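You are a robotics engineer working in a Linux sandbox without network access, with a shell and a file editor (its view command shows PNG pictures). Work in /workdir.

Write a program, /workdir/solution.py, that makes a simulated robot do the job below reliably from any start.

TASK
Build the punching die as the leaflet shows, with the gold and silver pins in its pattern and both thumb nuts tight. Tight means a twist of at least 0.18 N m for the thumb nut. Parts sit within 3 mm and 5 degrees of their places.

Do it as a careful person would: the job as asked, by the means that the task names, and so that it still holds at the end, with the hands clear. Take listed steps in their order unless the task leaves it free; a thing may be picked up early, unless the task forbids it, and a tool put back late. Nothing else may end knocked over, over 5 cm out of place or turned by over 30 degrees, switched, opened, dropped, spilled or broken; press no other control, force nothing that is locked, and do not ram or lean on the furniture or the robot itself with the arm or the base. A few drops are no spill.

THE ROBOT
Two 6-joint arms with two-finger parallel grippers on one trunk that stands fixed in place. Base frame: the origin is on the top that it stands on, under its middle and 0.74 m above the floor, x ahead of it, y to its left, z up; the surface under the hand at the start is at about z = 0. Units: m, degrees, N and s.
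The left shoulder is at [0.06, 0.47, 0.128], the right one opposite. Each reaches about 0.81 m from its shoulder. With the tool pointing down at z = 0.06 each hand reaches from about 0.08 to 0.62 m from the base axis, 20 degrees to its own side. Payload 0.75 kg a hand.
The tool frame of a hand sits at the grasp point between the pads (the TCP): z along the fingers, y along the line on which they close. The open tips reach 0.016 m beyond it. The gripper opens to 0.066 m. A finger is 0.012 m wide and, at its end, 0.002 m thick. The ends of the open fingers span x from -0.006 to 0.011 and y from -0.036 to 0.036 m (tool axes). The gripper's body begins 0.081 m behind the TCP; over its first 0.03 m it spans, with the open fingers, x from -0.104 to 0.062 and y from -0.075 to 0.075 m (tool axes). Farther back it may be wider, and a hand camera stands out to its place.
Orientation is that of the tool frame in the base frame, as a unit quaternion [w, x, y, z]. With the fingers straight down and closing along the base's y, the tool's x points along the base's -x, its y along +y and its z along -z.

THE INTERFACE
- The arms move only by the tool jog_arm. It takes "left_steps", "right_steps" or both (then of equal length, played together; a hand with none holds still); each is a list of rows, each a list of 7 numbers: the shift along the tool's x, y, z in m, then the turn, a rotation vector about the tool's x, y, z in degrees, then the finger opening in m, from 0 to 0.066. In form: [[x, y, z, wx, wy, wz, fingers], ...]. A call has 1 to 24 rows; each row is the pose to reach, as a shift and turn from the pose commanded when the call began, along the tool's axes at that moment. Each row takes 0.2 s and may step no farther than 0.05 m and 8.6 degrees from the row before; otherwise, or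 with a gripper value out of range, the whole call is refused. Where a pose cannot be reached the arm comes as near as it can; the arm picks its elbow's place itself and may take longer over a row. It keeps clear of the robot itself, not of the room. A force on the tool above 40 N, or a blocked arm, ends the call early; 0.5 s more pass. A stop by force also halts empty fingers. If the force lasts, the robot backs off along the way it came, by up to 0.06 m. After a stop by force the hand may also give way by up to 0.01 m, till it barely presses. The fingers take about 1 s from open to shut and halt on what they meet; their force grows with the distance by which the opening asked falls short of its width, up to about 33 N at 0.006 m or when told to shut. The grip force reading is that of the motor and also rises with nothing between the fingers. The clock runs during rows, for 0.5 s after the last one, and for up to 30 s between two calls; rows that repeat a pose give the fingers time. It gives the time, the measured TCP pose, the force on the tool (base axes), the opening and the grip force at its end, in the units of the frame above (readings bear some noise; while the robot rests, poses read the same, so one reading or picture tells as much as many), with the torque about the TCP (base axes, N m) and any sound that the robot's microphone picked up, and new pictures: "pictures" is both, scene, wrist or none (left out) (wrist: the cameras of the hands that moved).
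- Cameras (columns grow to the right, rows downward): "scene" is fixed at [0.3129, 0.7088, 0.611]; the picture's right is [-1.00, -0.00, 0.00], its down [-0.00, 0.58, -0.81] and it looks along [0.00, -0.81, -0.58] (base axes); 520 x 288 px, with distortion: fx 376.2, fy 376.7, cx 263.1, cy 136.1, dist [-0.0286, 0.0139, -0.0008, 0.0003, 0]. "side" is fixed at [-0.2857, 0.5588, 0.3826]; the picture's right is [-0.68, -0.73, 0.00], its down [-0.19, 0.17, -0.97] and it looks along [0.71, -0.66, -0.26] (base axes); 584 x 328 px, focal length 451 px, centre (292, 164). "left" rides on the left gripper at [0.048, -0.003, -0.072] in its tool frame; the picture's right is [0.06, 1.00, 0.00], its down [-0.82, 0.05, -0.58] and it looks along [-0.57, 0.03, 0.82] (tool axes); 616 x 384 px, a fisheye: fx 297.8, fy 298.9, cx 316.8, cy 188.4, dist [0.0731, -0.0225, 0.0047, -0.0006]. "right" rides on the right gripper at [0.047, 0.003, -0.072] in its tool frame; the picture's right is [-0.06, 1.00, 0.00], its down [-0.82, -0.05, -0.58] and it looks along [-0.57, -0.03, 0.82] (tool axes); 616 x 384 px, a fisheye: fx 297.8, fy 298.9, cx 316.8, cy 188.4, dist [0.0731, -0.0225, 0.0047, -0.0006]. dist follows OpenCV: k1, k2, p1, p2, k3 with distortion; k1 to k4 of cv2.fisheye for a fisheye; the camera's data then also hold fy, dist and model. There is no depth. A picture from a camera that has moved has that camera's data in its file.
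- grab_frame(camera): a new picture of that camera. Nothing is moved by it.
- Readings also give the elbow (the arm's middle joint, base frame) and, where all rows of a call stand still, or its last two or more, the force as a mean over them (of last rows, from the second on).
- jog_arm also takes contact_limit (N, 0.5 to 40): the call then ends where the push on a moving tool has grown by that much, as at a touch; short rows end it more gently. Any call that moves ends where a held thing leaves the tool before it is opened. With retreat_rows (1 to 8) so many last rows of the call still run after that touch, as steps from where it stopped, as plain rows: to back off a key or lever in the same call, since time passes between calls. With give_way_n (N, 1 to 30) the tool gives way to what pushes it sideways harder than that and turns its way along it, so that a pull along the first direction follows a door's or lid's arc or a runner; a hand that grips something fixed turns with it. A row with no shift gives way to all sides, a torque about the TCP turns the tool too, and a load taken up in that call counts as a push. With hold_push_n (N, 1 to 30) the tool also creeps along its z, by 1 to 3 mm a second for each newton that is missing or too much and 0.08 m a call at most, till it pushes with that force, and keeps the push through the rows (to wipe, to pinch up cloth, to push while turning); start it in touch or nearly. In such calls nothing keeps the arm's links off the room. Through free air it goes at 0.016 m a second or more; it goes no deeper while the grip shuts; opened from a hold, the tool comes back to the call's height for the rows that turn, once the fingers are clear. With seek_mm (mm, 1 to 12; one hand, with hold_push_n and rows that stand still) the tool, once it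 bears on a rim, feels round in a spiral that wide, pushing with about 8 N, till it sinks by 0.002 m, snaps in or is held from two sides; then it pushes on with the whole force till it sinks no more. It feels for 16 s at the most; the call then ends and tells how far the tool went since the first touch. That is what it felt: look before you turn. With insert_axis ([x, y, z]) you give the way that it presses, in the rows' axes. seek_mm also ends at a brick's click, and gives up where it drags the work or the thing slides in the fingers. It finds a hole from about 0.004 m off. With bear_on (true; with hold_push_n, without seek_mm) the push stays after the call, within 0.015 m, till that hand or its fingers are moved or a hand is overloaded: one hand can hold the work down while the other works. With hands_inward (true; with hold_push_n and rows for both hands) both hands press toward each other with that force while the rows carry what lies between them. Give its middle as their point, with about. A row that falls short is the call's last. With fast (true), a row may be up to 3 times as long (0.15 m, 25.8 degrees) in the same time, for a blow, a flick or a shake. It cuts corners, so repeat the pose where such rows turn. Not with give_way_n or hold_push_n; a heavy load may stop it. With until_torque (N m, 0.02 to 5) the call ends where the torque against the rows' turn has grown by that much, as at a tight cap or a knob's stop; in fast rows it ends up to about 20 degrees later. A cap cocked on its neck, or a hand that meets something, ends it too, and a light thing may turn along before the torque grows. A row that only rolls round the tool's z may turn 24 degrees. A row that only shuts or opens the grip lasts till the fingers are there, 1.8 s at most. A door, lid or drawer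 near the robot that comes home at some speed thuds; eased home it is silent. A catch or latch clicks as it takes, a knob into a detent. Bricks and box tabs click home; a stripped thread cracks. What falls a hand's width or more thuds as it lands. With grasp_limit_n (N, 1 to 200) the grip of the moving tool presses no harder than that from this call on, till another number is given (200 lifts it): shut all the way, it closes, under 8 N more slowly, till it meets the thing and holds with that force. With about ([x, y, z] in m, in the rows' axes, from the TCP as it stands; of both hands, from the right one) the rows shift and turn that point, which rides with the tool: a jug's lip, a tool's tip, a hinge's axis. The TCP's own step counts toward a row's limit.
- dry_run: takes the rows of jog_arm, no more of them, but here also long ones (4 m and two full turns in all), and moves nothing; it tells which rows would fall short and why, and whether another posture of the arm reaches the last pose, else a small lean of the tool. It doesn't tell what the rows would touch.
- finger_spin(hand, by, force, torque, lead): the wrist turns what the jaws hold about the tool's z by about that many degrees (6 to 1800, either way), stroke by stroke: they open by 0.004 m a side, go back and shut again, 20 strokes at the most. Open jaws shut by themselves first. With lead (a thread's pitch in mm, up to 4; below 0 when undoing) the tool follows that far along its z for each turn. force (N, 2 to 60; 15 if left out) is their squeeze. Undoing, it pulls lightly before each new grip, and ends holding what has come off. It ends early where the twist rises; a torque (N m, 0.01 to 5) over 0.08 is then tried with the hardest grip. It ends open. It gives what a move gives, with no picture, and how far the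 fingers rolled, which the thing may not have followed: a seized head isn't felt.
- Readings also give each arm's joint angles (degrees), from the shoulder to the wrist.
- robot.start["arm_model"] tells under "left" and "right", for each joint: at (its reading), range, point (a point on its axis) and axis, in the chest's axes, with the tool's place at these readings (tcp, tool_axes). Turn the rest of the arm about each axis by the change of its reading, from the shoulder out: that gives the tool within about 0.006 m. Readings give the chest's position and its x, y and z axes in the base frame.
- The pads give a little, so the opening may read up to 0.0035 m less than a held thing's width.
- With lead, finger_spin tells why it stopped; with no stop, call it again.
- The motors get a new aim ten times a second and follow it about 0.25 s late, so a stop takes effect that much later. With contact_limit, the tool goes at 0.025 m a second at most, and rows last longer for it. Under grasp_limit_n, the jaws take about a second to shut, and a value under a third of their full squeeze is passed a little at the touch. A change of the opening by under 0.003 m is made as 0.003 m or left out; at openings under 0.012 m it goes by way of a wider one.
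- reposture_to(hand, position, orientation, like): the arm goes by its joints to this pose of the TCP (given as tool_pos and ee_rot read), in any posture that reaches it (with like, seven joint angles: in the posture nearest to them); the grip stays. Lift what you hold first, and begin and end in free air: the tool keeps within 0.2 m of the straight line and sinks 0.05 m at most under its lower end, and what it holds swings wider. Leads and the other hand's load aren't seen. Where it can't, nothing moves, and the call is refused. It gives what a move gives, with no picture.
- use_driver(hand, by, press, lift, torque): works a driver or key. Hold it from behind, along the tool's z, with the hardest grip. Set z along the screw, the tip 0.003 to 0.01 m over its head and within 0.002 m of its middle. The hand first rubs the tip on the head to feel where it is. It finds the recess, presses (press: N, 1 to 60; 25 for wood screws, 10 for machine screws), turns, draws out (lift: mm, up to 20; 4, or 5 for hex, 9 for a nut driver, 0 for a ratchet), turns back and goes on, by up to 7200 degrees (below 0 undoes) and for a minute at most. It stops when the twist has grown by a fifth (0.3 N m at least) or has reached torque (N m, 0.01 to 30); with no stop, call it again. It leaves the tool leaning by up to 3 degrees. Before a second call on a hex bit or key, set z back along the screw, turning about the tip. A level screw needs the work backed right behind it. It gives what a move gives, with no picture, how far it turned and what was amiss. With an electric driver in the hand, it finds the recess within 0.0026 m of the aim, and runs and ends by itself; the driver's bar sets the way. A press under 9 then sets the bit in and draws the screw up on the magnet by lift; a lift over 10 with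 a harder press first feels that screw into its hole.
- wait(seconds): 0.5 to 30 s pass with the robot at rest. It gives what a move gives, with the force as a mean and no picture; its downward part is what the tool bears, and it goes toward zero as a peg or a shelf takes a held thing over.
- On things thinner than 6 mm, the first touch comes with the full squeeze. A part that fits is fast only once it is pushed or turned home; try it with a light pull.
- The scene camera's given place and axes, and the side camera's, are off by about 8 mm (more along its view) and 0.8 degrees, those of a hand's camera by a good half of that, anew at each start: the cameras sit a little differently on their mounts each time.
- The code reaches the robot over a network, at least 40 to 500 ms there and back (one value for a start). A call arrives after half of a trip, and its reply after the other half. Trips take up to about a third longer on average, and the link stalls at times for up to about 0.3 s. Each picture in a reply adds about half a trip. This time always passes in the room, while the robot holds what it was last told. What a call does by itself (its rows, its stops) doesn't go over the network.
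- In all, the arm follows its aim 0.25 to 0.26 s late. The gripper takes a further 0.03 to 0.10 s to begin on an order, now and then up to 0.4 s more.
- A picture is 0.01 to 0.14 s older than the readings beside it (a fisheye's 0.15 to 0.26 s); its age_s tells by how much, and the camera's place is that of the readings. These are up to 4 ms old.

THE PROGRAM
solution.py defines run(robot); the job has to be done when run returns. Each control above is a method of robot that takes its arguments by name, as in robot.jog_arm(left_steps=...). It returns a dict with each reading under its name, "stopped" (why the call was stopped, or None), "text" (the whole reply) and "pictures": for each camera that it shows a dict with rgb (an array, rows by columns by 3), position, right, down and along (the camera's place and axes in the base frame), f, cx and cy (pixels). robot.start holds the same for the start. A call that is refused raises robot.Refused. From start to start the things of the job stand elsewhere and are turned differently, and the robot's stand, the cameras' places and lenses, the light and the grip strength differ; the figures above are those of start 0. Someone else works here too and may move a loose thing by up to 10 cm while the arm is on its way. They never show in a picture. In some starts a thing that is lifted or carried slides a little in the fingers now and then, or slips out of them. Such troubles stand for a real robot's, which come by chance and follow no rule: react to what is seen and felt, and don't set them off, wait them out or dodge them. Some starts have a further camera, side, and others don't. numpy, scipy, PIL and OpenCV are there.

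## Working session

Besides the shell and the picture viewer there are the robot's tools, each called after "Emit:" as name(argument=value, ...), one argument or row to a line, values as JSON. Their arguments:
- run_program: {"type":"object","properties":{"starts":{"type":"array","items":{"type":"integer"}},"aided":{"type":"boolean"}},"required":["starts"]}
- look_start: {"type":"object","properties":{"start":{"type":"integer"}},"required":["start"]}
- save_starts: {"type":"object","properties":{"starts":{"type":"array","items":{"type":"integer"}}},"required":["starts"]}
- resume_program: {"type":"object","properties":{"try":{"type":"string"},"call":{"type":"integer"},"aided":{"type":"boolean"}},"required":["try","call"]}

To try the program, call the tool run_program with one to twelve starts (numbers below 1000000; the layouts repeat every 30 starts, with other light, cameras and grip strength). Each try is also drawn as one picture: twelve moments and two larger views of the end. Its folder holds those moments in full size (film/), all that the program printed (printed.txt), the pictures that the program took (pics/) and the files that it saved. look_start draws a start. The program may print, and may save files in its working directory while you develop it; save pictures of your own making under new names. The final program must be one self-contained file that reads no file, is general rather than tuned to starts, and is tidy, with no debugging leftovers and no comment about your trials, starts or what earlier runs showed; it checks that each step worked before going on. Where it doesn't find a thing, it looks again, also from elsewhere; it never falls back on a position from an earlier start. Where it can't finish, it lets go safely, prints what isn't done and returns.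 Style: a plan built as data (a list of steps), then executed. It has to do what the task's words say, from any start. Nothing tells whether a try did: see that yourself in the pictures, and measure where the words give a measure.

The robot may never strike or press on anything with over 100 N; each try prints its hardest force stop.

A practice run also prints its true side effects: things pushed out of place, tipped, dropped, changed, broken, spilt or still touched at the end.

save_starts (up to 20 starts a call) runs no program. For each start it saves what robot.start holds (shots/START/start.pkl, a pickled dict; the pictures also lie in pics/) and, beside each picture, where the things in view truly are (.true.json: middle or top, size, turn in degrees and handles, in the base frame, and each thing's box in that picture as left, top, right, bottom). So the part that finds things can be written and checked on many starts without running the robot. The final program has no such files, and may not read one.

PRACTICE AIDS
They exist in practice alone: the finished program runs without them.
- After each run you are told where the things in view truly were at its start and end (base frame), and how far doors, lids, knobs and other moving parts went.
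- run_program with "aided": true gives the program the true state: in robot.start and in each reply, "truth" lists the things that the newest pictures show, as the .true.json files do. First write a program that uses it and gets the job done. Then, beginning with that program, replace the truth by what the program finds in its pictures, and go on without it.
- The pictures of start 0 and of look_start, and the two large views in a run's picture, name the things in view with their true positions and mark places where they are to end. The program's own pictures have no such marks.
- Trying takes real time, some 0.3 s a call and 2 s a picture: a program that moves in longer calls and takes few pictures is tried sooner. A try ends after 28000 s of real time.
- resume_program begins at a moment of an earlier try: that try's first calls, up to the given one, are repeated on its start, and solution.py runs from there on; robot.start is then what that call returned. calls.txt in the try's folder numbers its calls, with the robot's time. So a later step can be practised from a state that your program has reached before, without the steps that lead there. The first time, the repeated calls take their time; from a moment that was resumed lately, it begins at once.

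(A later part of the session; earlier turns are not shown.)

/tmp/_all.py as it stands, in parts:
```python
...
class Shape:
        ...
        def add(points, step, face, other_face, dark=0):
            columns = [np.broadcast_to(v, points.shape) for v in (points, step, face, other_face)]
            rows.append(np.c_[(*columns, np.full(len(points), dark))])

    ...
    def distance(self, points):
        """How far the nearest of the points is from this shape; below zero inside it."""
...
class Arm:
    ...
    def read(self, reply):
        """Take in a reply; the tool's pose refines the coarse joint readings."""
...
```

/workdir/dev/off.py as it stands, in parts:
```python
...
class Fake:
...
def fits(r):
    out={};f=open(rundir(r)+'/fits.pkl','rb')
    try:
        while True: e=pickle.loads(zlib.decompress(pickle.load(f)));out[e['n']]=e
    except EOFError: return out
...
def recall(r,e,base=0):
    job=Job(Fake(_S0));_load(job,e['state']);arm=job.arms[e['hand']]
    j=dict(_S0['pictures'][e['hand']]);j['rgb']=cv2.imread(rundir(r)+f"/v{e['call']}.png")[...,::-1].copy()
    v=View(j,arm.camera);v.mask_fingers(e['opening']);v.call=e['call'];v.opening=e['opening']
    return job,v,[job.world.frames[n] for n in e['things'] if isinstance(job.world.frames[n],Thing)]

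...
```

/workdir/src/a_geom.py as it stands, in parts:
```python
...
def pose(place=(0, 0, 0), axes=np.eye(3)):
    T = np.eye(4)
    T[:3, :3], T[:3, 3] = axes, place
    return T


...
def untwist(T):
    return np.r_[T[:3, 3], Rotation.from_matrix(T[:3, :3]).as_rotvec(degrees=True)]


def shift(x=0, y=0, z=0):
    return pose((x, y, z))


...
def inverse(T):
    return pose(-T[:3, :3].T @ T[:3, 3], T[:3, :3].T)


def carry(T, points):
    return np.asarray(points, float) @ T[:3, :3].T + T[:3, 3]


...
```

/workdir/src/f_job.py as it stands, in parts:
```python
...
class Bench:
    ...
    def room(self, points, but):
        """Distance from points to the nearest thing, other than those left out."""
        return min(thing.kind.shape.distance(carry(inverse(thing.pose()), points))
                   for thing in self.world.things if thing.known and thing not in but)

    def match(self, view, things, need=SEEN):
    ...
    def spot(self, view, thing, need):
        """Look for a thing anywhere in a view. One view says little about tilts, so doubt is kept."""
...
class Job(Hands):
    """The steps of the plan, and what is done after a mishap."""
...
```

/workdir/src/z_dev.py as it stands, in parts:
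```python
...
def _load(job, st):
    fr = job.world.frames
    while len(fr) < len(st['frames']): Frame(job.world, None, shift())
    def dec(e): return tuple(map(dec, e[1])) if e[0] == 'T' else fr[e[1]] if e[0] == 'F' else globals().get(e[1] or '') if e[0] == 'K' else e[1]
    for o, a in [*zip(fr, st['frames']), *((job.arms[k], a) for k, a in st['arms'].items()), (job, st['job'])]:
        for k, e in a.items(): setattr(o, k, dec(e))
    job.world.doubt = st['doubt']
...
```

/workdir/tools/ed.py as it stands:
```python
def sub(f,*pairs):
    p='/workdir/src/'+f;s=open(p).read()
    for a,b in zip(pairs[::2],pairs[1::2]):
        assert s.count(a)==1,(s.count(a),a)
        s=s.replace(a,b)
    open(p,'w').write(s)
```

Emit:
run_program(
  starts=[220,221,222,223,224,225,226,227,228,229,230,231],
)

```text
start 220: the program ran to its end; ended at 43 s after 20 calls; force stops 0; side effects: none; picture: runs/042_start220/film.png
truly, at the start (base frame, m): guide bar middle [0.268, -0.259, 0.019], turned -6.0 degrees; pin carrier middle [0.257, -0.366, 0.016], turned -6.0 degrees; pressure bar middle [0.263, -0.314, 0.016], turned -6.0 degrees; long punch pin middle [0.453, 0.07, 0.032], turned -105.0 degrees; short punch pin middle [0.462, 0.105, 0.03], turned -105.0 degrees; long punch pin middle [0.444, 0.035, 0.032], turned -105.0 degrees; short punch pin middle [0.435, 0.0, 0.03], turned -105.0 degrees; short punch pin middle [0.407, -0.104, 0.03], turned -105.0 degrees; long punch pin middle [0.425, -0.035, 0.032], turned -105.0 degrees; short punch pin middle [0.398, -0.139, 0.03], turned -105.0 degrees; long punch pin middle [0.416, -0.069, 0.032], turned -105.0 degrees; brass spacer middle [0.281, 0.241, 0.021], turned -90.0 degrees; urethane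 buffer middle [0.341, 0.241, 0.02], turned -90.0 degrees; brass spacer middle [0.281, 0.181, 0.021], turned -90.0 degrees; urethane buffer middle [0.341, 0.181, 0.02], turned -90.0 degrees; thumb nut middle [0.401, 0.241, 0.017], turned 90.0 degrees
truly, at the end (base frame, m): guide bar middle [0.268, -0.259, 0.019], turned -6.0 degrees; pin carrier middle [0.257, -0.366, 0.016], turned -6.0 degrees; pressure bar middle [0.263, -0.314, 0.016], turned -6.0 degrees; long punch pin middle [0.453, 0.07, 0.032], turned -105.0 degrees; short punch pin middle [0.462, 0.105, 0.03], turned -105.0 degrees; long punch pin middle [0.444, 0.035, 0.032], turned -105.0 degrees; short punch pin middle [0.435, 0.0, 0.03], turned -105.0 degrees; short punch pin middle [0.407, -0.104, 0.03], turned -105.0 degrees; long punch pin middle [0.425, -0.035, 0.032], turned -105.0 degrees; short punch pin middle [0.398, -0.139, 0.03], turned -105.0 degrees; long punch pin middle [0.416, -0.069, 0.032], turned -105.0 degrees; brass spacer middle [0.281, 0.241, 0.021], turned -90.0 degrees; urethane buffer middle [0.341, 0.241, 0.02], turned -90.0 degrees; brass spacer middle [0.281, 0.181, 0.021], turned -90.0 degrees; urethane buffer middle [0.341, 0.181, 0.02], turned -90.0 degrees; thumb nut middle [0.401, 0.241, 0.017], turned 90.0 degrees
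failed at 2 learn_arm right ValueError('min() iterable argument is empty')

start 221: the program ran to its end; ended at 41 s after 20 calls; force stops 0; side effects: none; picture: runs/042_start221/film.png
truly, at the start (base frame, m): guide bar middle [0.416, -0.266, 0.019], turned -1.0 degrees; pin carrier middle [0.415, -0.374, 0.016], turned -1.0 degrees; pressure bar middle [0.415, -0.321, 0.016], turned -1.0 degrees; long punch pin middle [0.41, 0.084, 0.032], turned -89.0 degrees; short punch pin middle [0.409, 0.12, 0.03], turned -89.0 degrees; long punch pin middle [0.41, 0.048, 0.032], turned -89.0 degrees; short punch pin middle [0.411, 0.012, 0.03], turned -89.0 degrees; short punch pin middle [0.412, -0.096, 0.03], turned -89.0 degrees; long punch pin middle [0.411, -0.024, 0.032], turned -89.0 degrees; short punch pin middle [0.413, -0.132, 0.03], turned -89.0 degrees; long punch pin middle [0.412, -0.06, 0.032], turned -89.0 degrees; brass spacer middle [0.178, 0.27, 0.021], turned -111.0 degrees; urethane buffer middle [0.233, 0.248, 0.02], turned -111.0 degrees; brass spacer middle [0.156, 0.214, 0.021], turned -111.0 degrees; urethane buffer middle [0.211, 0.192, 0.02], turned -111.0 degrees; thumb nut middle [0.289, 0.226, 0.017], turned 69.0 degrees
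truly, at the end (base frame, m): guide bar middle [0.416, -0.266, 0.019], turned -1.0 degrees; pin carrier middle [0.415, -0.374, 0.016], turned -1.0 degrees; pressure bar middle [0.415, -0.321, 0.016], turned -1.0 degrees; long punch pin middle [0.41, 0.084, 0.032], turned -89.0 degrees; short punch pin middle [0.409, 0.12, 0.03], turned -89.0 degrees; long punch pin middle [0.41, 0.048, 0.032], turned -89.0 degrees; short punch pin middle [0.411, 0.012, 0.03], turned -89.0 degrees; short punch pin middle [0.412, -0.096, 0.03], turned -89.0 degrees; long punch pin middle [0.411, -0.024, 0.032], turned -89.0 degrees; short punch pin middle [0.413, -0.132, 0.03], turned -89.0 degrees; long punch pin middle [0.412, -0.06, 0.032], turned -89.0 degrees; brass spacer middle [0.178, 0.27, 0.021], turned -111.0 degrees; urethane buffer middle [0.233, 0.248, 0.02], turned -111.0 degrees; brass spacer middle [0.156, 0.214, 0.021], turned -111.0 degrees; urethane buffer middle [0.211, 0.192, 0.02], turned -111.0 degrees; thumb nut middle [0.289, 0.226, 0.017], turned 69.0 degrees
failed at 2 learn_arm right ValueError('min() iterable argument is empty')

start 222: the program ran to its end; ended at 41 s after 20 calls; force stops 0; side effects: none; picture: runs/042_start222/film.png
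truly, at the start (base frame, m): guide bar middle [0.325, -0.287, 0.019], turned 3.0 degrees; pin carrier middle [0.331, -0.395, 0.016], turned 3.0 degrees; pressure bar middle [0.328, -0.342, 0.016], turned 3.0 degrees; long punch pin middle [0.419, 0.053, 0.032], turned -84.0 degrees; short punch pin middle [0.416, 0.089, 0.03], turned -84.0 degrees; long punch pin middle [0.423, 0.018, 0.032], turned -84.0 degrees; short punch pin middle [0.427, -0.018, 0.03], turned -84.0 degrees; short punch pin middle [0.439, -0.125, 0.03], turned -84.0 degrees; long punch pin middle [0.431, -0.054, 0.032], turned -84.0 degrees; short punch pin middle [0.442, -0.161, 0.03], turned -84.0 degrees; long punch pin middle [0.435, -0.09, 0.032], turned -84.0 degrees; brass spacer middle [0.258, 0.232, 0.021], turned -71.0 degrees; urethane buffer middle [0.315, 0.252, 0.02], turned -71.0 degrees; brass spacer middle [0.278, 0.176, 0.021], turned -71.0 degrees; urethane buffer middle [0.335, 0.195, 0.02], turned -71.0 degrees; thumb nut middle [0.372, 0.271, 0.017], turned 109.0 degrees
truly, at the end (base frame, m): guide bar middle [0.325, -0.287, 0.019], turned 3.0 degrees; pin carrier middle [0.331, -0.395, 0.016], turned 3.0 degrees; pressure bar middle [0.328, -0.342, 0.016], turned 3.0 degrees; long punch pin middle [0.419, 0.053, 0.032], turned -84.0 degrees; short punch pin middle [0.416, 0.089, 0.03], turned -84.0 degrees; long punch pin middle [0.423, 0.018, 0.032], turned -84.0 degrees; short punch pin middle [0.427, -0.018, 0.03], turned -84.0 degrees; short punch pin middle [0.439, -0.125, 0.03], turned -84.0 degrees; long punch pin middle [0.431, -0.054, 0.032], turned -84.0 degrees; short punch pin middle [0.442, -0.161, 0.03], turned -84.0 degrees; long punch pin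 middle [0.435, -0.09, 0.032], turned -84.0 degrees; brass spacer middle [0.258, 0.232, 0.021], turned -71.0 degrees; urethane buffer middle [0.315, 0.252, 0.02], turned -71.0 degrees; brass spacer middle [0.278, 0.176, 0.021], turned -71.0 degrees; urethane buffer middle [0.335, 0.195, 0.02], turned -71.0 degrees; thumb nut middle [0.372, 0.271, 0.017], turned 109.0 degrees
failed at 2 learn_arm right ValueError('min() iterable argument is empty')

start 223: the program ran to its end; ended at 44 s after 20 calls; force stops 0; side effects: none; picture: runs/042_start223/film.png
truly, at the start (base frame, m): guide bar middle [0.37, -0.265, 0.019], turned -6.0 degrees; pin carrier middle [0.358, -0.373, 0.016], turned -6.0 degrees; pressure bar middle [0.364, -0.32, 0.016], turned -6.0 degrees; long punch pin middle [0.475, 0.042, 0.032], turned -112.0 degrees; short punch pin middle [0.489, 0.075, 0.03], turned -112.0 degrees; long punch pin middle [0.462, 0.008, 0.032], turned -112.0 degrees; short punch pin middle [0.449, -0.025, 0.03], turned -112.0 degrees; short punch pin middle [0.409, -0.126, 0.03], turned -112.0 degrees; long punch pin middle [0.435, -0.059, 0.032], turned -112.0 degrees; short punch pin middle [0.395, -0.159, 0.03], turned -112.0 degrees; long punch pin middle [0.422, -0.092, 0.032], turned -112.0 degrees; brass spacer middle [0.343, 0.247, 0.021], turned -100.0 degrees; urethane buffer middle [0.402, 0.236, 0.02], turned -100.0 degrees; brass spacer middle [0.333, 0.188, 0.021], turned -100.0 degrees; urethane buffer middle [0.392, 0.177, 0.02], turned -100.0 degrees; thumb nut middle [0.461, 0.226, 0.017], turned 80.0 degrees
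truly, at the end (base frame, m): guide bar middle [0.37, -0.265, 0.019], turned -6.0 degrees; pin carrier middle [0.358, -0.373, 0.016], turned -6.0 degrees; pressure bar middle [0.364, -0.32, 0.016], turned -6.0 degrees; long punch pin middle [0.475, 0.042, 0.032], turned -112.0 degrees; short punch pin middle [0.489, 0.075, 0.03], turned -112.0 degrees; long punch pin middle [0.462, 0.008, 0.032], turned -112.0 degrees; short punch pin middle [0.449, -0.025, 0.03], turned -112.0 degrees; short punch pin middle [0.409, -0.126, 0.03], turned -112.0 degrees; long punch pin middle [0.435, -0.059, 0.032], turned -112.0 degrees; short punch pin middle [0.395, -0.159, 0.03], turned -112.0 degrees; long punch pin middle [0.422, -0.092, 0.032], turned -112.0 degrees; brass spacer middle [0.343, 0.247, 0.021], turned -100.0 degrees; urethane buffer middle [0.402, 0.236, 0.02], turned -100.0 degrees; brass spacer middle [0.333, 0.188, 0.021], turned -100.0 degrees; urethane buffer middle [0.392, 0.177, 0.02], turned -100.0 degrees; thumb nut middle [0.461, 0.226, 0.017], turned 80.0 degrees
failed at 2 learn_arm right ValueError('min() iterable argument is empty')

start 224: the program ran to its end; ended at 46 s after 20 calls; force stops 0; side effects: none; picture: runs/042_start224/film.png
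truly, at the start (base frame, m): guide bar middle [0.365, -0.26, 0.019], turned -4.0 degrees; pin carrier middle [0.357, -0.368, 0.016], turned -4.0 degrees; pressure bar middle [0.361, -0.315, 0.016], turned -4.0 degrees; long punch pin middle [0.402, 0.08, 0.032], turned -76.0 degrees; short punch pin middle [0.393, 0.115, 0.03], turned -76.0 degrees; long punch pin middle [0.411, 0.045, 0.032], turned -76.0 degrees; short punch pin middle [0.42, 0.01, 0.03], turned -76.0 degrees; short punch pin middle [0.447, -0.094, 0.03], turned -76.0 degrees; long punch pin middle [0.429, -0.024, 0.032], turned -76.0 degrees; short punch pin middle [0.456, -0.129, 0.03], turned -76.0 degrees; long punch pin middle [0.438, -0.059, 0.032], turned -76.0 degrees; brass spacer middle [0.283, 0.246, 0.021], turned -67.0 degrees; urethane buffer middle [0.338, 0.269, 0.02], turned -67.0 degrees; brass spacer middle [0.306, 0.19, 0.021], turned -67.0 degrees; urethane buffer middle [0.362, 0.214, 0.02], turned -67.0 degrees; thumb nut middle [0.393, 0.292, 0.017], turned 113.0 degrees
truly, at the end (base frame, m): guide bar middle [0.365, -0.26, 0.019], turned -4.0 degrees; pin carrier middle [0.357, -0.368, 0.016], turned -4.0 degrees; pressure bar middle [0.361, -0.315, 0.016], turned -4.0 degrees; long punch pin middle [0.402, 0.08, 0.032], turned -76.0 degrees; short punch pin middle [0.393, 0.115, 0.03], turned -76.0 degrees; long punch pin middle [0.411, 0.045, 0.032], turned -76.0 degrees; short punch pin middle [0.42, 0.01, 0.03], turned -76.0 degrees; short punch pin middle [0.447, -0.094, 0.03], turned -76.0 degrees; long punch pin middle [0.429, -0.024, 0.032], turned -76.0 degrees; short punch pin middle [0.456, -0.129, 0.03], turned -76.0 degrees; long punch pin middle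 [0.438, -0.059, 0.032], turned -76.0 degrees; brass spacer middle [0.283, 0.246, 0.021], turned -67.0 degrees; urethane buffer middle [0.338, 0.269, 0.02], turned -67.0 degrees; brass spacer middle [0.306, 0.19, 0.021], turned -67.0 degrees; urethane buffer middle [0.362, 0.214, 0.02], turned -67.0 degrees; thumb nut middle [0.393, 0.292, 0.017], turned 113.0 degrees
failed at 2 learn_arm right ValueError('min() iterable argument is empty')

start 225: the program ran to its end; ended at 42 s after 20 calls; force stops 0; side effects: none; picture: runs/042_start225/film.png
truly, at the start (base frame, m): guide bar middle [0.313, -0.273, 0.019], turned 19.0 degrees; pin carrier middle [0.349, -0.375, 0.016], turned 19.0 degrees; pressure bar middle [0.332, -0.325, 0.016], turned 19.0 degrees; long punch pin middle [0.443, 0.053, 0.032], turned -86.0 degrees; short punch pin middle [0.441, 0.089, 0.03], turned -86.0 degrees; long punch pin middle [0.446, 0.017, 0.032], turned -86.0 degrees; short punch pin middle [0.449, -0.019, 0.03], turned -86.0 degrees; short punch pin middle [0.456, -0.127, 0.03], turned -86.0 degrees; long punch pin middle [0.451, -0.055, 0.032], turned -86.0 degrees; short punch pin middle [0.459, -0.163, 0.03], turned -86.0 degrees; long punch pin middle [0.454, -0.091, 0.032], turned -86.0 degrees; brass spacer middle [0.305, 0.29, 0.021], turned -96.0 degrees; urethane buffer middle [0.364, 0.284, 0.02], turned -96.0 degrees; brass spacer middle [0.299, 0.231, 0.021], turned -96.0 degrees; urethane buffer middle [0.358, 0.225, 0.02], turned -96.0 degrees; thumb nut middle [0.424, 0.278, 0.017], turned 84.0 degrees
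truly, at the end (base frame, m): guide bar middle [0.313, -0.273, 0.019], turned 19.0 degrees; pin carrier middle [0.349, -0.375, 0.016], turned 19.0 degrees; pressure bar middle [0.332, -0.325, 0.016], turned 19.0 degrees; long punch pin middle [0.443, 0.053, 0.032], turned -86.0 degrees; short punch pin middle [0.441, 0.089, 0.03], turned -86.0 degrees; long punch pin middle [0.446, 0.017, 0.032], turned -86.0 degrees; short punch pin middle [0.449, -0.019, 0.03], turned -86.0 degrees; short punch pin middle [0.456, -0.127, 0.03], turned -86.0 degrees; long punch pin middle [0.451, -0.055, 0.032], turned -86.0 degrees; short punch pin middle [0.459, -0.163, 0.03], turned -86.0 degrees; long punch pin middle [0.454, -0.091, 0.032], turned -86.0 degrees; brass spacer middle [0.305, 0.29, 0.021], turned -96.0 degrees; urethane buffer middle [0.364, 0.284, 0.02], turned -96.0 degrees; brass spacer middle [0.299, 0.231, 0.021], turned -96.0 degrees; urethane buffer middle [0.358, 0.225, 0.02], turned -96.0 degrees; thumb nut middle [0.424, 0.278, 0.017], turned 84.0 degrees
failed at 2 learn_arm right ValueError('min() iterable argument is empty')

start 226: the program ran to its end; ended at 45 s after 20 calls; force stops 0; side effects: none; picture: runs/042_start226/film.png
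truly, at the start (base frame, m): guide bar middle [0.314, -0.264, 0.019], turned 17.0 degrees; pin carrier middle [0.345, -0.367, 0.016], turned 17.0 degrees; pressure bar middle [0.329, -0.317, 0.016], turned 17.0 degrees; long punch pin middle [0.43, 0.053, 0.032], turned -95.0 degrees; short punch pin middle [0.433, 0.089, 0.03], turned -95.0 degrees; long punch pin middle [0.427, 0.018, 0.032], turned -95.0 degrees; short punch pin middle [0.424, -0.018, 0.03], turned -95.0 degrees; short punch pin middle [0.414, -0.126, 0.03], turned -95.0 degrees; long punch pin middle [0.42, -0.054, 0.032], turned -95.0 degrees; short punch pin middle [0.41, -0.162, 0.03], turned -95.0 degrees; long punch pin middle [0.417, -0.09, 0.032], turned -95.0 degrees; brass spacer middle [0.306, 0.262, 0.021], turned -97.0 degrees; urethane buffer middle [0.366, 0.254, 0.02], turned -97.0 degrees; brass spacer middle [0.298, 0.202, 0.021], turned -97.0 degrees; urethane buffer middle [0.358, 0.194, 0.02], turned -97.0 degrees; thumb nut middle [0.425, 0.246, 0.017], turned 83.0 degrees
truly, at the end (base frame, m): guide bar middle [0.314, -0.264, 0.019], turned 17.0 degrees; pin carrier middle [0.345, -0.367, 0.016], turned 17.0 degrees; pressure bar middle [0.329, -0.317, 0.016], turned 17.0 degrees; long punch pin middle [0.43, 0.053, 0.032], turned -95.0 degrees; short punch pin middle [0.433, 0.089, 0.03], turned -95.0 degrees; long punch pin middle [0.427, 0.018, 0.032], turned -95.0 degrees; short punch pin middle [0.424, -0.018, 0.03], turned -95.0 degrees; short punch pin middle [0.414, -0.126, 0.03], turned -95.0 degrees; long punch pin middle [0.42, -0.054, 0.032], turned -95.0 degrees; short punch pin middle [0.41, -0.162, 0.03], turned -95.0 degrees; long punch pin middle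 [0.417, -0.09, 0.032], turned -95.0 degrees; brass spacer middle [0.306, 0.262, 0.021], turned -97.0 degrees; urethane buffer middle [0.366, 0.254, 0.02], turned -97.0 degrees; brass spacer middle [0.298, 0.202, 0.021], turned -97.0 degrees; urethane buffer middle [0.358, 0.194, 0.02], turned -97.0 degrees; thumb nut middle [0.425, 0.246, 0.017], turned 83.0 degrees
failed at 2 learn_arm right ValueError('min() iterable argument is empty')

start 227: the program ran to its end; ended at 42 s after 20 calls; force stops 0; side effects: none; picture: runs/042_start227/film.png
truly, at the start (base frame, m): guide bar middle [0.378, -0.261, 0.019], turned -27.0 degrees; pin carrier middle [0.329, -0.358, 0.016], turned -27.0 degrees; pressure bar middle [0.353, -0.31, 0.016], turned -27.0 degrees; long punch pin middle [0.417, 0.077, 0.032], turned -99.0 degrees; short punch pin middle [0.423, 0.113, 0.03], turned -99.0 degrees; long punch pin middle [0.411, 0.042, 0.032], turned -99.0 degrees; short punch pin middle [0.405, 0.006, 0.03], turned -99.0 degrees; short punch pin middle [0.388, -0.1, 0.03], turned -99.0 degrees; long punch pin middle [0.4, -0.029, 0.032], turned -99.0 degrees; short punch pin middle [0.382, -0.136, 0.03], turned -99.0 degrees; long punch pin middle [0.394, -0.065, 0.032], turned -99.0 degrees; brass spacer middle [0.281, 0.287, 0.021], turned -105.0 degrees; urethane buffer middle [0.339, 0.271, 0.02], turned -105.0 degrees; brass spacer middle [0.265, 0.229, 0.021], turned -105.0 degrees; urethane buffer middle [0.323, 0.213, 0.02], turned -105.0 degrees; thumb nut middle [0.397, 0.256, 0.017], turned 75.0 degrees
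truly, at the end (base frame, m): guide bar middle [0.378, -0.261, 0.019], turned -27.0 degrees; pin carrier middle [0.329, -0.358, 0.016], turned -27.0 degrees; pressure bar middle [0.353, -0.31, 0.016], turned -27.0 degrees; long punch pin middle [0.417, 0.077, 0.032], turned -99.0 degrees; short punch pin middle [0.423, 0.113, 0.03], turned -99.0 degrees; long punch pin middle [0.411, 0.042, 0.032], turned -99.0 degrees; short punch pin middle [0.405, 0.006, 0.03], turned -99.0 degrees; short punch pin middle [0.388, -0.1, 0.03], turned -99.0 degrees; long punch pin middle [0.4, -0.029, 0.032], turned -99.0 degrees; short punch pin middle [0.382, -0.136, 0.03], turned -99.0 degrees; long punch pin middle [0.394, -0.065, 0.032], turned -99.0 degrees; brass spacer middle [0.281, 0.287, 0.021], turned -105.0 degrees; urethane buffer middle [0.339, 0.271, 0.02], turned -105.0 degrees; brass spacer middle [0.265, 0.229, 0.021], turned -105.0 degrees; urethane buffer middle [0.323, 0.213, 0.02], turned -105.0 degrees; thumb nut middle [0.397, 0.256, 0.017], turned 75.0 degrees
failed at 2 learn_arm right ValueError('min() iterable argument is empty')

start 228: the program ran to its end; ended at 41 s after 20 calls; force stops 0; side effects: none; picture: runs/042_start228/film.png
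truly, at the start (base frame, m): guide bar middle [0.305, -0.259, 0.019], turned -14.0 degrees; pin carrier middle [0.279, -0.364, 0.016], turned -14.0 degrees; pressure bar middle [0.292, -0.312, 0.016], turned -14.0 degrees; long punch pin middle [0.437, 0.071, 0.032], turned -87.0 degrees; short punch pin middle [0.435, 0.107, 0.03], turned -87.0 degrees; long punch pin middle [0.438, 0.035, 0.032], turned -87.0 degrees; short punch pin middle [0.44, -0.001, 0.03], turned -87.0 degrees; short punch pin middle [0.445, -0.109, 0.03], turned -87.0 degrees; long punch pin middle [0.442, -0.037, 0.032], turned -87.0 degrees; short punch pin middle [0.446, -0.145, 0.03], turned -87.0 degrees; long punch pin middle [0.443, -0.073, 0.032], turned -87.0 degrees; brass spacer middle [0.246, 0.282, 0.021], turned -100.0 degrees; urethane buffer middle [0.305, 0.271, 0.02], turned -100.0 degrees; brass spacer middle [0.236, 0.223, 0.021], turned -100.0 degrees; urethane buffer middle [0.295, 0.212, 0.02], turned -100.0 degrees; thumb nut middle [0.364, 0.261, 0.017], turned 80.0 degrees
truly, at the end (base frame, m): guide bar middle [0.305, -0.259, 0.019], turned -14.0 degrees; pin carrier middle [0.279, -0.364, 0.016], turned -14.0 degrees; pressure bar middle [0.292, -0.312, 0.016], turned -14.0 degrees; long punch pin middle [0.437, 0.071, 0.032], turned -87.0 degrees; short punch pin middle [0.435, 0.107, 0.03], turned -87.0 degrees; long punch pin middle [0.438, 0.035, 0.032], turned -87.0 degrees; short punch pin middle [0.44, -0.001, 0.03], turned -87.0 degrees; short punch pin middle [0.445, -0.109, 0.03], turned -87.0 degrees; long punch pin middle [0.442, -0.037, 0.032], turned -87.0 degrees; short punch pin middle [0.446, -0.145, 0.03], turned -87.0 degrees; long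 punch pin middle [0.443, -0.073, 0.032], turned -87.0 degrees; brass spacer middle [0.246, 0.282, 0.021], turned -100.0 degrees; urethane buffer middle [0.305, 0.271, 0.02], turned -100.0 degrees; brass spacer middle [0.236, 0.223, 0.021], turned -100.0 degrees; urethane buffer middle [0.295, 0.212, 0.02], turned -100.0 degrees; thumb nut middle [0.364, 0.261, 0.017], turned 80.0 degrees
failed at 2 learn_arm right ValueError('min() iterable argument is empty')

start 229: the program ran to its end; ended at 40 s after 20 calls; force stops 0; side effects: none; picture: runs/042_start229/film.png
truly, at the start (base frame, m): guide bar middle [0.363, -0.242, 0.019], turned 12.0 degrees; pin carrier middle [0.384, -0.347, 0.016], turned 12.0 degrees; pressure bar middle [0.374, -0.296, 0.016], turned 12.0 degrees; long punch pin middle [0.388, 0.062, 0.032], turned -74.0 degrees; short punch pin middle [0.378, 0.096, 0.03], turned -74.0 degrees; long punch pin middle [0.397, 0.027, 0.032], turned -74.0 degrees; short punch pin middle [0.407, -0.007, 0.03], turned -74.0 degrees; short punch pin middle [0.437, -0.111, 0.03], turned -74.0 degrees; long punch pin middle [0.417, -0.042, 0.032], turned -74.0 degrees; short punch pin middle [0.447, -0.146, 0.03], turned -74.0 degrees; long punch pin middle [0.427, -0.077, 0.032], turned -74.0 degrees; brass spacer middle [0.282, 0.251, 0.021], turned -89.0 degrees; urethane buffer middle [0.342, 0.252, 0.02], turned -89.0 degrees; brass spacer middle [0.283, 0.191, 0.021], turned -89.0 degrees; urethane buffer middle [0.343, 0.192, 0.02], turned -89.0 degrees; thumb nut middle [0.402, 0.254, 0.017], turned 91.0 degrees
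truly, at the end (base frame, m): guide bar middle [0.363, -0.242, 0.019], turned 12.0 degrees; pin carrier middle [0.384, -0.347, 0.016], turned 12.0 degrees; pressure bar middle [0.374, -0.296, 0.016], turned 12.0 degrees; long punch pin middle [0.388, 0.062, 0.032], turned -74.0 degrees; short punch pin middle [0.378, 0.096, 0.03], turned -74.0 degrees; long punch pin middle [0.397, 0.027, 0.032], turned -74.0 degrees; short punch pin middle [0.407, -0.007, 0.03], turned -74.0 degrees; short punch pin middle [0.437, -0.111, 0.03], turned -74.0 degrees; long punch pin middle [0.417, -0.042, 0.032], turned -74.0 degrees; short punch pin middle [0.447, -0.146, 0.03], turned -74.0 degrees; long punch pin middle [0.427, -0.077, 0.032], turned -74.0 degrees; brass spacer middle [0.282, 0.251, 0.021], turned -89.0 degrees; urethane buffer middle [0.342, 0.252, 0.02], turned -89.0 degrees; brass spacer middle [0.283, 0.191, 0.021], turned -89.0 degrees; urethane buffer middle [0.343, 0.192, 0.02], turned -89.0 degrees; thumb nut middle [0.402, 0.254, 0.017], turned 91.0 degrees
failed at 2 learn_arm right ValueError('min() iterable argument is empty')

start 230: the program ran to its end; ended at 42 s after 20 calls; force stops 0; side effects: none; picture: runs/042_start230/film.png
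truly, at the start (base frame, m): guide bar middle [0.313, -0.231, 0.019], turned -9.0 degrees; pin carrier middle [0.296, -0.338, 0.016], turned -9.0 degrees; pressure bar middle [0.305, -0.285, 0.016], turned -9.0 degrees; long punch pin middle [0.412, 0.058, 0.032], turned -81.0 degrees; short punch pin middle [0.406, 0.094, 0.03], turned -81.0 degrees; long punch pin middle [0.417, 0.023, 0.032], turned -81.0 degrees; short punch pin middle [0.423, -0.013, 0.03], turned -81.0 degrees; short punch pin middle [0.44, -0.12, 0.03], turned -81.0 degrees; long punch pin middle [0.428, -0.049, 0.032], turned -81.0 degrees; short punch pin middle [0.445, -0.155, 0.03], turned -81.0 degrees; long punch pin middle [0.434, -0.084, 0.032], turned -81.0 degrees; brass spacer middle [0.259, 0.246, 0.021], turned -100.0 degrees; urethane buffer middle [0.318, 0.235, 0.02], turned -100.0 degrees; brass spacer middle [0.248, 0.186, 0.021], turned -100.0 degrees; urethane buffer middle [0.307, 0.176, 0.02], turned -100.0 degrees; thumb nut middle [0.377, 0.225, 0.017], turned 80.0 degrees
truly, at the end (base frame, m): guide bar middle [0.313, -0.231, 0.019], turned -9.0 degrees; pin carrier middle [0.296, -0.338, 0.016], turned -9.0 degrees; pressure bar middle [0.305, -0.285, 0.016], turned -9.0 degrees; long punch pin middle [0.412, 0.058, 0.032], turned -81.0 degrees; short punch pin middle [0.406, 0.094, 0.03], turned -81.0 degrees; long punch pin middle [0.417, 0.023, 0.032], turned -81.0 degrees; short punch pin middle [0.423, -0.013, 0.03], turned -81.0 degrees; short punch pin middle [0.44, -0.12, 0.03], turned -81.0 degrees; long punch pin middle [0.428, -0.049, 0.032], turned -81.0 degrees; short punch pin middle [0.445, -0.155, 0.03], turned -81.0 degrees; long punch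 pin middle [0.434, -0.084, 0.032], turned -81.0 degrees; brass spacer middle [0.259, 0.246, 0.021], turned -100.0 degrees; urethane buffer middle [0.318, 0.235, 0.02], turned -100.0 degrees; brass spacer middle [0.248, 0.186, 0.021], turned -100.0 degrees; urethane buffer middle [0.307, 0.176, 0.02], turned -100.0 degrees; thumb nut middle [0.377, 0.225, 0.017], turned 80.0 degrees
failed at 2 learn_arm right ValueError('min() iterable argument is empty')

start 231: the program ran to its end; ended at 42 s after 20 calls; force stops 0; side effects: none; picture: runs/042_start231/film.png
truly, at the start (base frame, m): guide bar middle [0.323, -0.246, 0.019], turned 3.0 degrees; pin carrier middle [0.328, -0.354, 0.016], turned 3.0 degrees; pressure bar middle [0.326, -0.301, 0.016], turned 3.0 degrees; long punch pin middle [0.427, 0.042, 0.032], turned -102.0 degrees; short punch pin middle [0.435, 0.077, 0.03], turned -102.0 degrees; long punch pin middle [0.42, 0.006, 0.032], turned -102.0 degrees; short punch pin middle [0.413, -0.029, 0.03], turned -102.0 degrees; short punch pin middle [0.391, -0.135, 0.03], turned -102.0 degrees; long punch pin middle [0.405, -0.064, 0.032], turned -102.0 degrees; short punch pin middle [0.383, -0.17, 0.03], turned -102.0 degrees; long punch pin middle [0.398, -0.099, 0.032], turned -102.0 degrees; brass spacer middle [0.309, 0.293, 0.021], turned -100.0 degrees; urethane buffer middle [0.368, 0.283, 0.02], turned -100.0 degrees; brass spacer middle [0.298, 0.234, 0.021], turned -100.0 degrees; urethane buffer middle [0.357, 0.224, 0.02], turned -100.0 degrees; thumb nut middle [0.427, 0.272, 0.017], turned 80.0 degrees
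truly, at the end (base frame, m): guide bar middle [0.323, -0.246, 0.019], turned 3.0 degrees; pin carrier middle [0.328, -0.354, 0.016], turned 3.0 degrees; pressure bar middle [0.326, -0.301, 0.016], turned 3.0 degrees; long punch pin middle [0.427, 0.042, 0.032], turned -102.0 degrees; short punch pin middle [0.435, 0.077, 0.03], turned -102.0 degrees; long punch pin middle [0.42, 0.006, 0.032], turned -102.0 degrees; short punch pin middle [0.413, -0.029, 0.03], turned -102.0 degrees; short punch pin middle [0.391, -0.135, 0.03], turned -102.0 degrees; long punch pin middle [0.405, -0.064, 0.032], turned -102.0 degrees; short punch pin middle [0.383, -0.17, 0.03], turned -102.0 degrees; long punch pin middle [0.398, -0.099, 0.032], turned -102.0 degrees; brass spacer middle [0.309, 0.293, 0.021], turned -100.0 degrees; urethane buffer middle [0.368, 0.283, 0.02], turned -100.0 degrees; brass spacer middle [0.298, 0.234, 0.021], turned -100.0 degrees; urethane buffer middle [0.357, 0.224, 0.02], turned -100.0 degrees; thumb nut middle [0.427, 0.272, 0.017], turned 80.0 degrees
failed at 2 learn_arm right ValueError('min() iterable argument is empty')
```

```bash
cd /workdir && python3 - <<'E'
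import sys;sys.path.insert(0,'tools')
from ed import sub
sub('f_job.py','''        return min(thing.kind.shape.distance(carry(inverse(thing.pose()), points))
                   for thing in self.world.things if thing.known and thing not in but)
''','''        return min((thing.kind.shape.distance(carry(inverse(thing.pose()), points))
                    for thing in self.world.things if thing.known and thing not in but), default=np.inf)
''')
E
cat > dev/survey.py <<'E'
"""replay the spot() calls of the survey; compare with the map at the start of step 10"""
exec(open('/workdir/dev/off.py').read())
import time
for d in [d for pat in sys.argv[1:] for d in sorted(glob.glob('/workdir/runs/'+pat))]:
    r=str(int(d.split('/')[-1][:3]))+'/'+d.split('start')[1];F=fits(r);f=open(d+'/checks.pkl','rb');C={}
    try:
        while True: c=pickle.load(f);C[c[0]]=c
    except EOFError: pass
    ref=Job(Fake(_S0));_load(ref,pickle.loads(zlib.decompress(base64.b64decode(C[10][2]))));seen=set();out=[]
    for n,e in F.items():
        if e['call']>C[10][1] or not e['things'] or e['things'][0] in seen: continue
        job,v,th=recall(r,e);t=th[0];seen.add(e['things'][0])
        for m in th: m.known=False
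        t.offset=shift();t0=time.time();ok=job.spot(v,t,.6);R=ref.world.frames[e['things'][0]]
        x=untwist(inverse(R.pose())@t.pose());out.append(f'{t.kind.name[:5]} {"" if ok else "NO "}{x[0]:.0f},{x[1]:.0f},{x[5]:.0f}')
    print(r,' | '.join(out),flush=True)
E
(python3 dev/survey.py '036_start1[34]*' > /tmp/a.txt 2>&1 &  python3 dev/survey.py '036_start15*' '040_*' > /tmp/b.txt 2>&1; wait); cat /tmp/a.txt /tmp/b.txt
```

```text
36/137 die 8,12,3 | guide 4,-2,1 | pin c 2,-3,1 | press 3,-3,1 | rack 4,8,1 | tray 3,3,1
36/142 die 8,10,4 | guide 2,-3,0 | pin c 1,-2,0 | press 1,-2,0 | rack 4,4,-0 | tray 0,-1,0
36/143 die 8,-2,-1 | guide 1,2,0 | pin c 1,2,0 | press -0,2,0 | rack 5,4,-0 | tray 1,-0,0
36/146 die 1,0,0 | guide NO 501,-65,-154 | pin c -0,-1,0 | press -0,-1,0 | rack 1,3,0 | tray -0,-2,-0
36/147 die 1,-12,-5 | guide 0,1,0 | pin c 1,1,0 | press -0,2,0 | rack 2,1,-0 | tray -1,-2,-0
36/148 die 1,-2,-1 | guide -0,-1,0 | pin c -0,-1,0 | press 1,-1,0 | rack 1,0,0 | tray 1,-0,-0
36/149 die 1,15,4 | guide -3,3,1 | pin c -1,4,1 | press -1,5,1 | rack 3,8,1 | tray 3,4,1
36/150 die -8,-15,-5 | guide 1,-5,-1 | pin c -1,-3,-1 | press 1,-4,-1 | rack -4,-4,-1 | tray -3,-3,-0
36/151 die -0,13,4 | guide 3,0,1 | pin c 2,-1,1 | press 2,-2,1 | rack 4,7,1 | tray 2,4,1
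36/152 die -5,0,0 | guide -2,3,-0 | pin c -1,2,-0 | press -2,2,-0 | rack -2,-3,-0 | tray 0,-5,-1
36/153 die 2,9,4 | guide -1,0,-0 | pin c -1,0,-0 | press -1,0,-0 | rack -0,-2,-0 | tray -1,-3,-1
36/154 die -6,2,0 | guide -0,3,-0 | pin c -1,1,-0 | press 0,1,-0 | rack -2,-2,-0 | tray -1,-2,-0
40/212 die -5,-0,1 | guide -2,4,-0 | pin c -1,2,-0 | press -2,1,-0 | rack -2,-4,-0 | tray 0,-4,-1
40/213 die 2,9,4 | guide -0,2,-0 | pin c 0,1,-0 | press -1,1,-0 | rack -0,-1,-0 | tray -2,-3,-1
40/214 die -4,1,0 | guide -2,1,-0 | pin c -1,1,-0 | press -2,1,-0 | rack -2,-2,-0 | tray -2,-2,-0
40/215 die -5,-2,0 | guide -3,1,-0 | pin c -1,1,-0 | press -1,1,-0 | rack -5,-2,-0 | tray -1,-4,-1
40/216 die -1,-4,-2 | guide 0,-3,-0 | pin c 2,-0,-0 | press 1,-2,-1 | rack -3,-5,-1 | tray -0,-3,-0
40/217 die -3,3,-0 | guide 1,-1,0 | pin c -0,-2,0 | press 1,-2,1 | rack 2,3,1 | tray 3,3,0
40/218 die -5,-3,-1 | guide -1,-5,-1 | pin c -0,-3,-0 | press 1,-2,-0 | rack -4,-4,-1 | tray -2,-2,-0
40/219 die 8,5,0 | guide -0,4,1 | pin c 1,4,1 | press 0,3,1 | rack 5,5,0 | tray 3,1,1
```

```bash
cd /workdir && ./build.py stress upto 24
```

```text
(no output)
```

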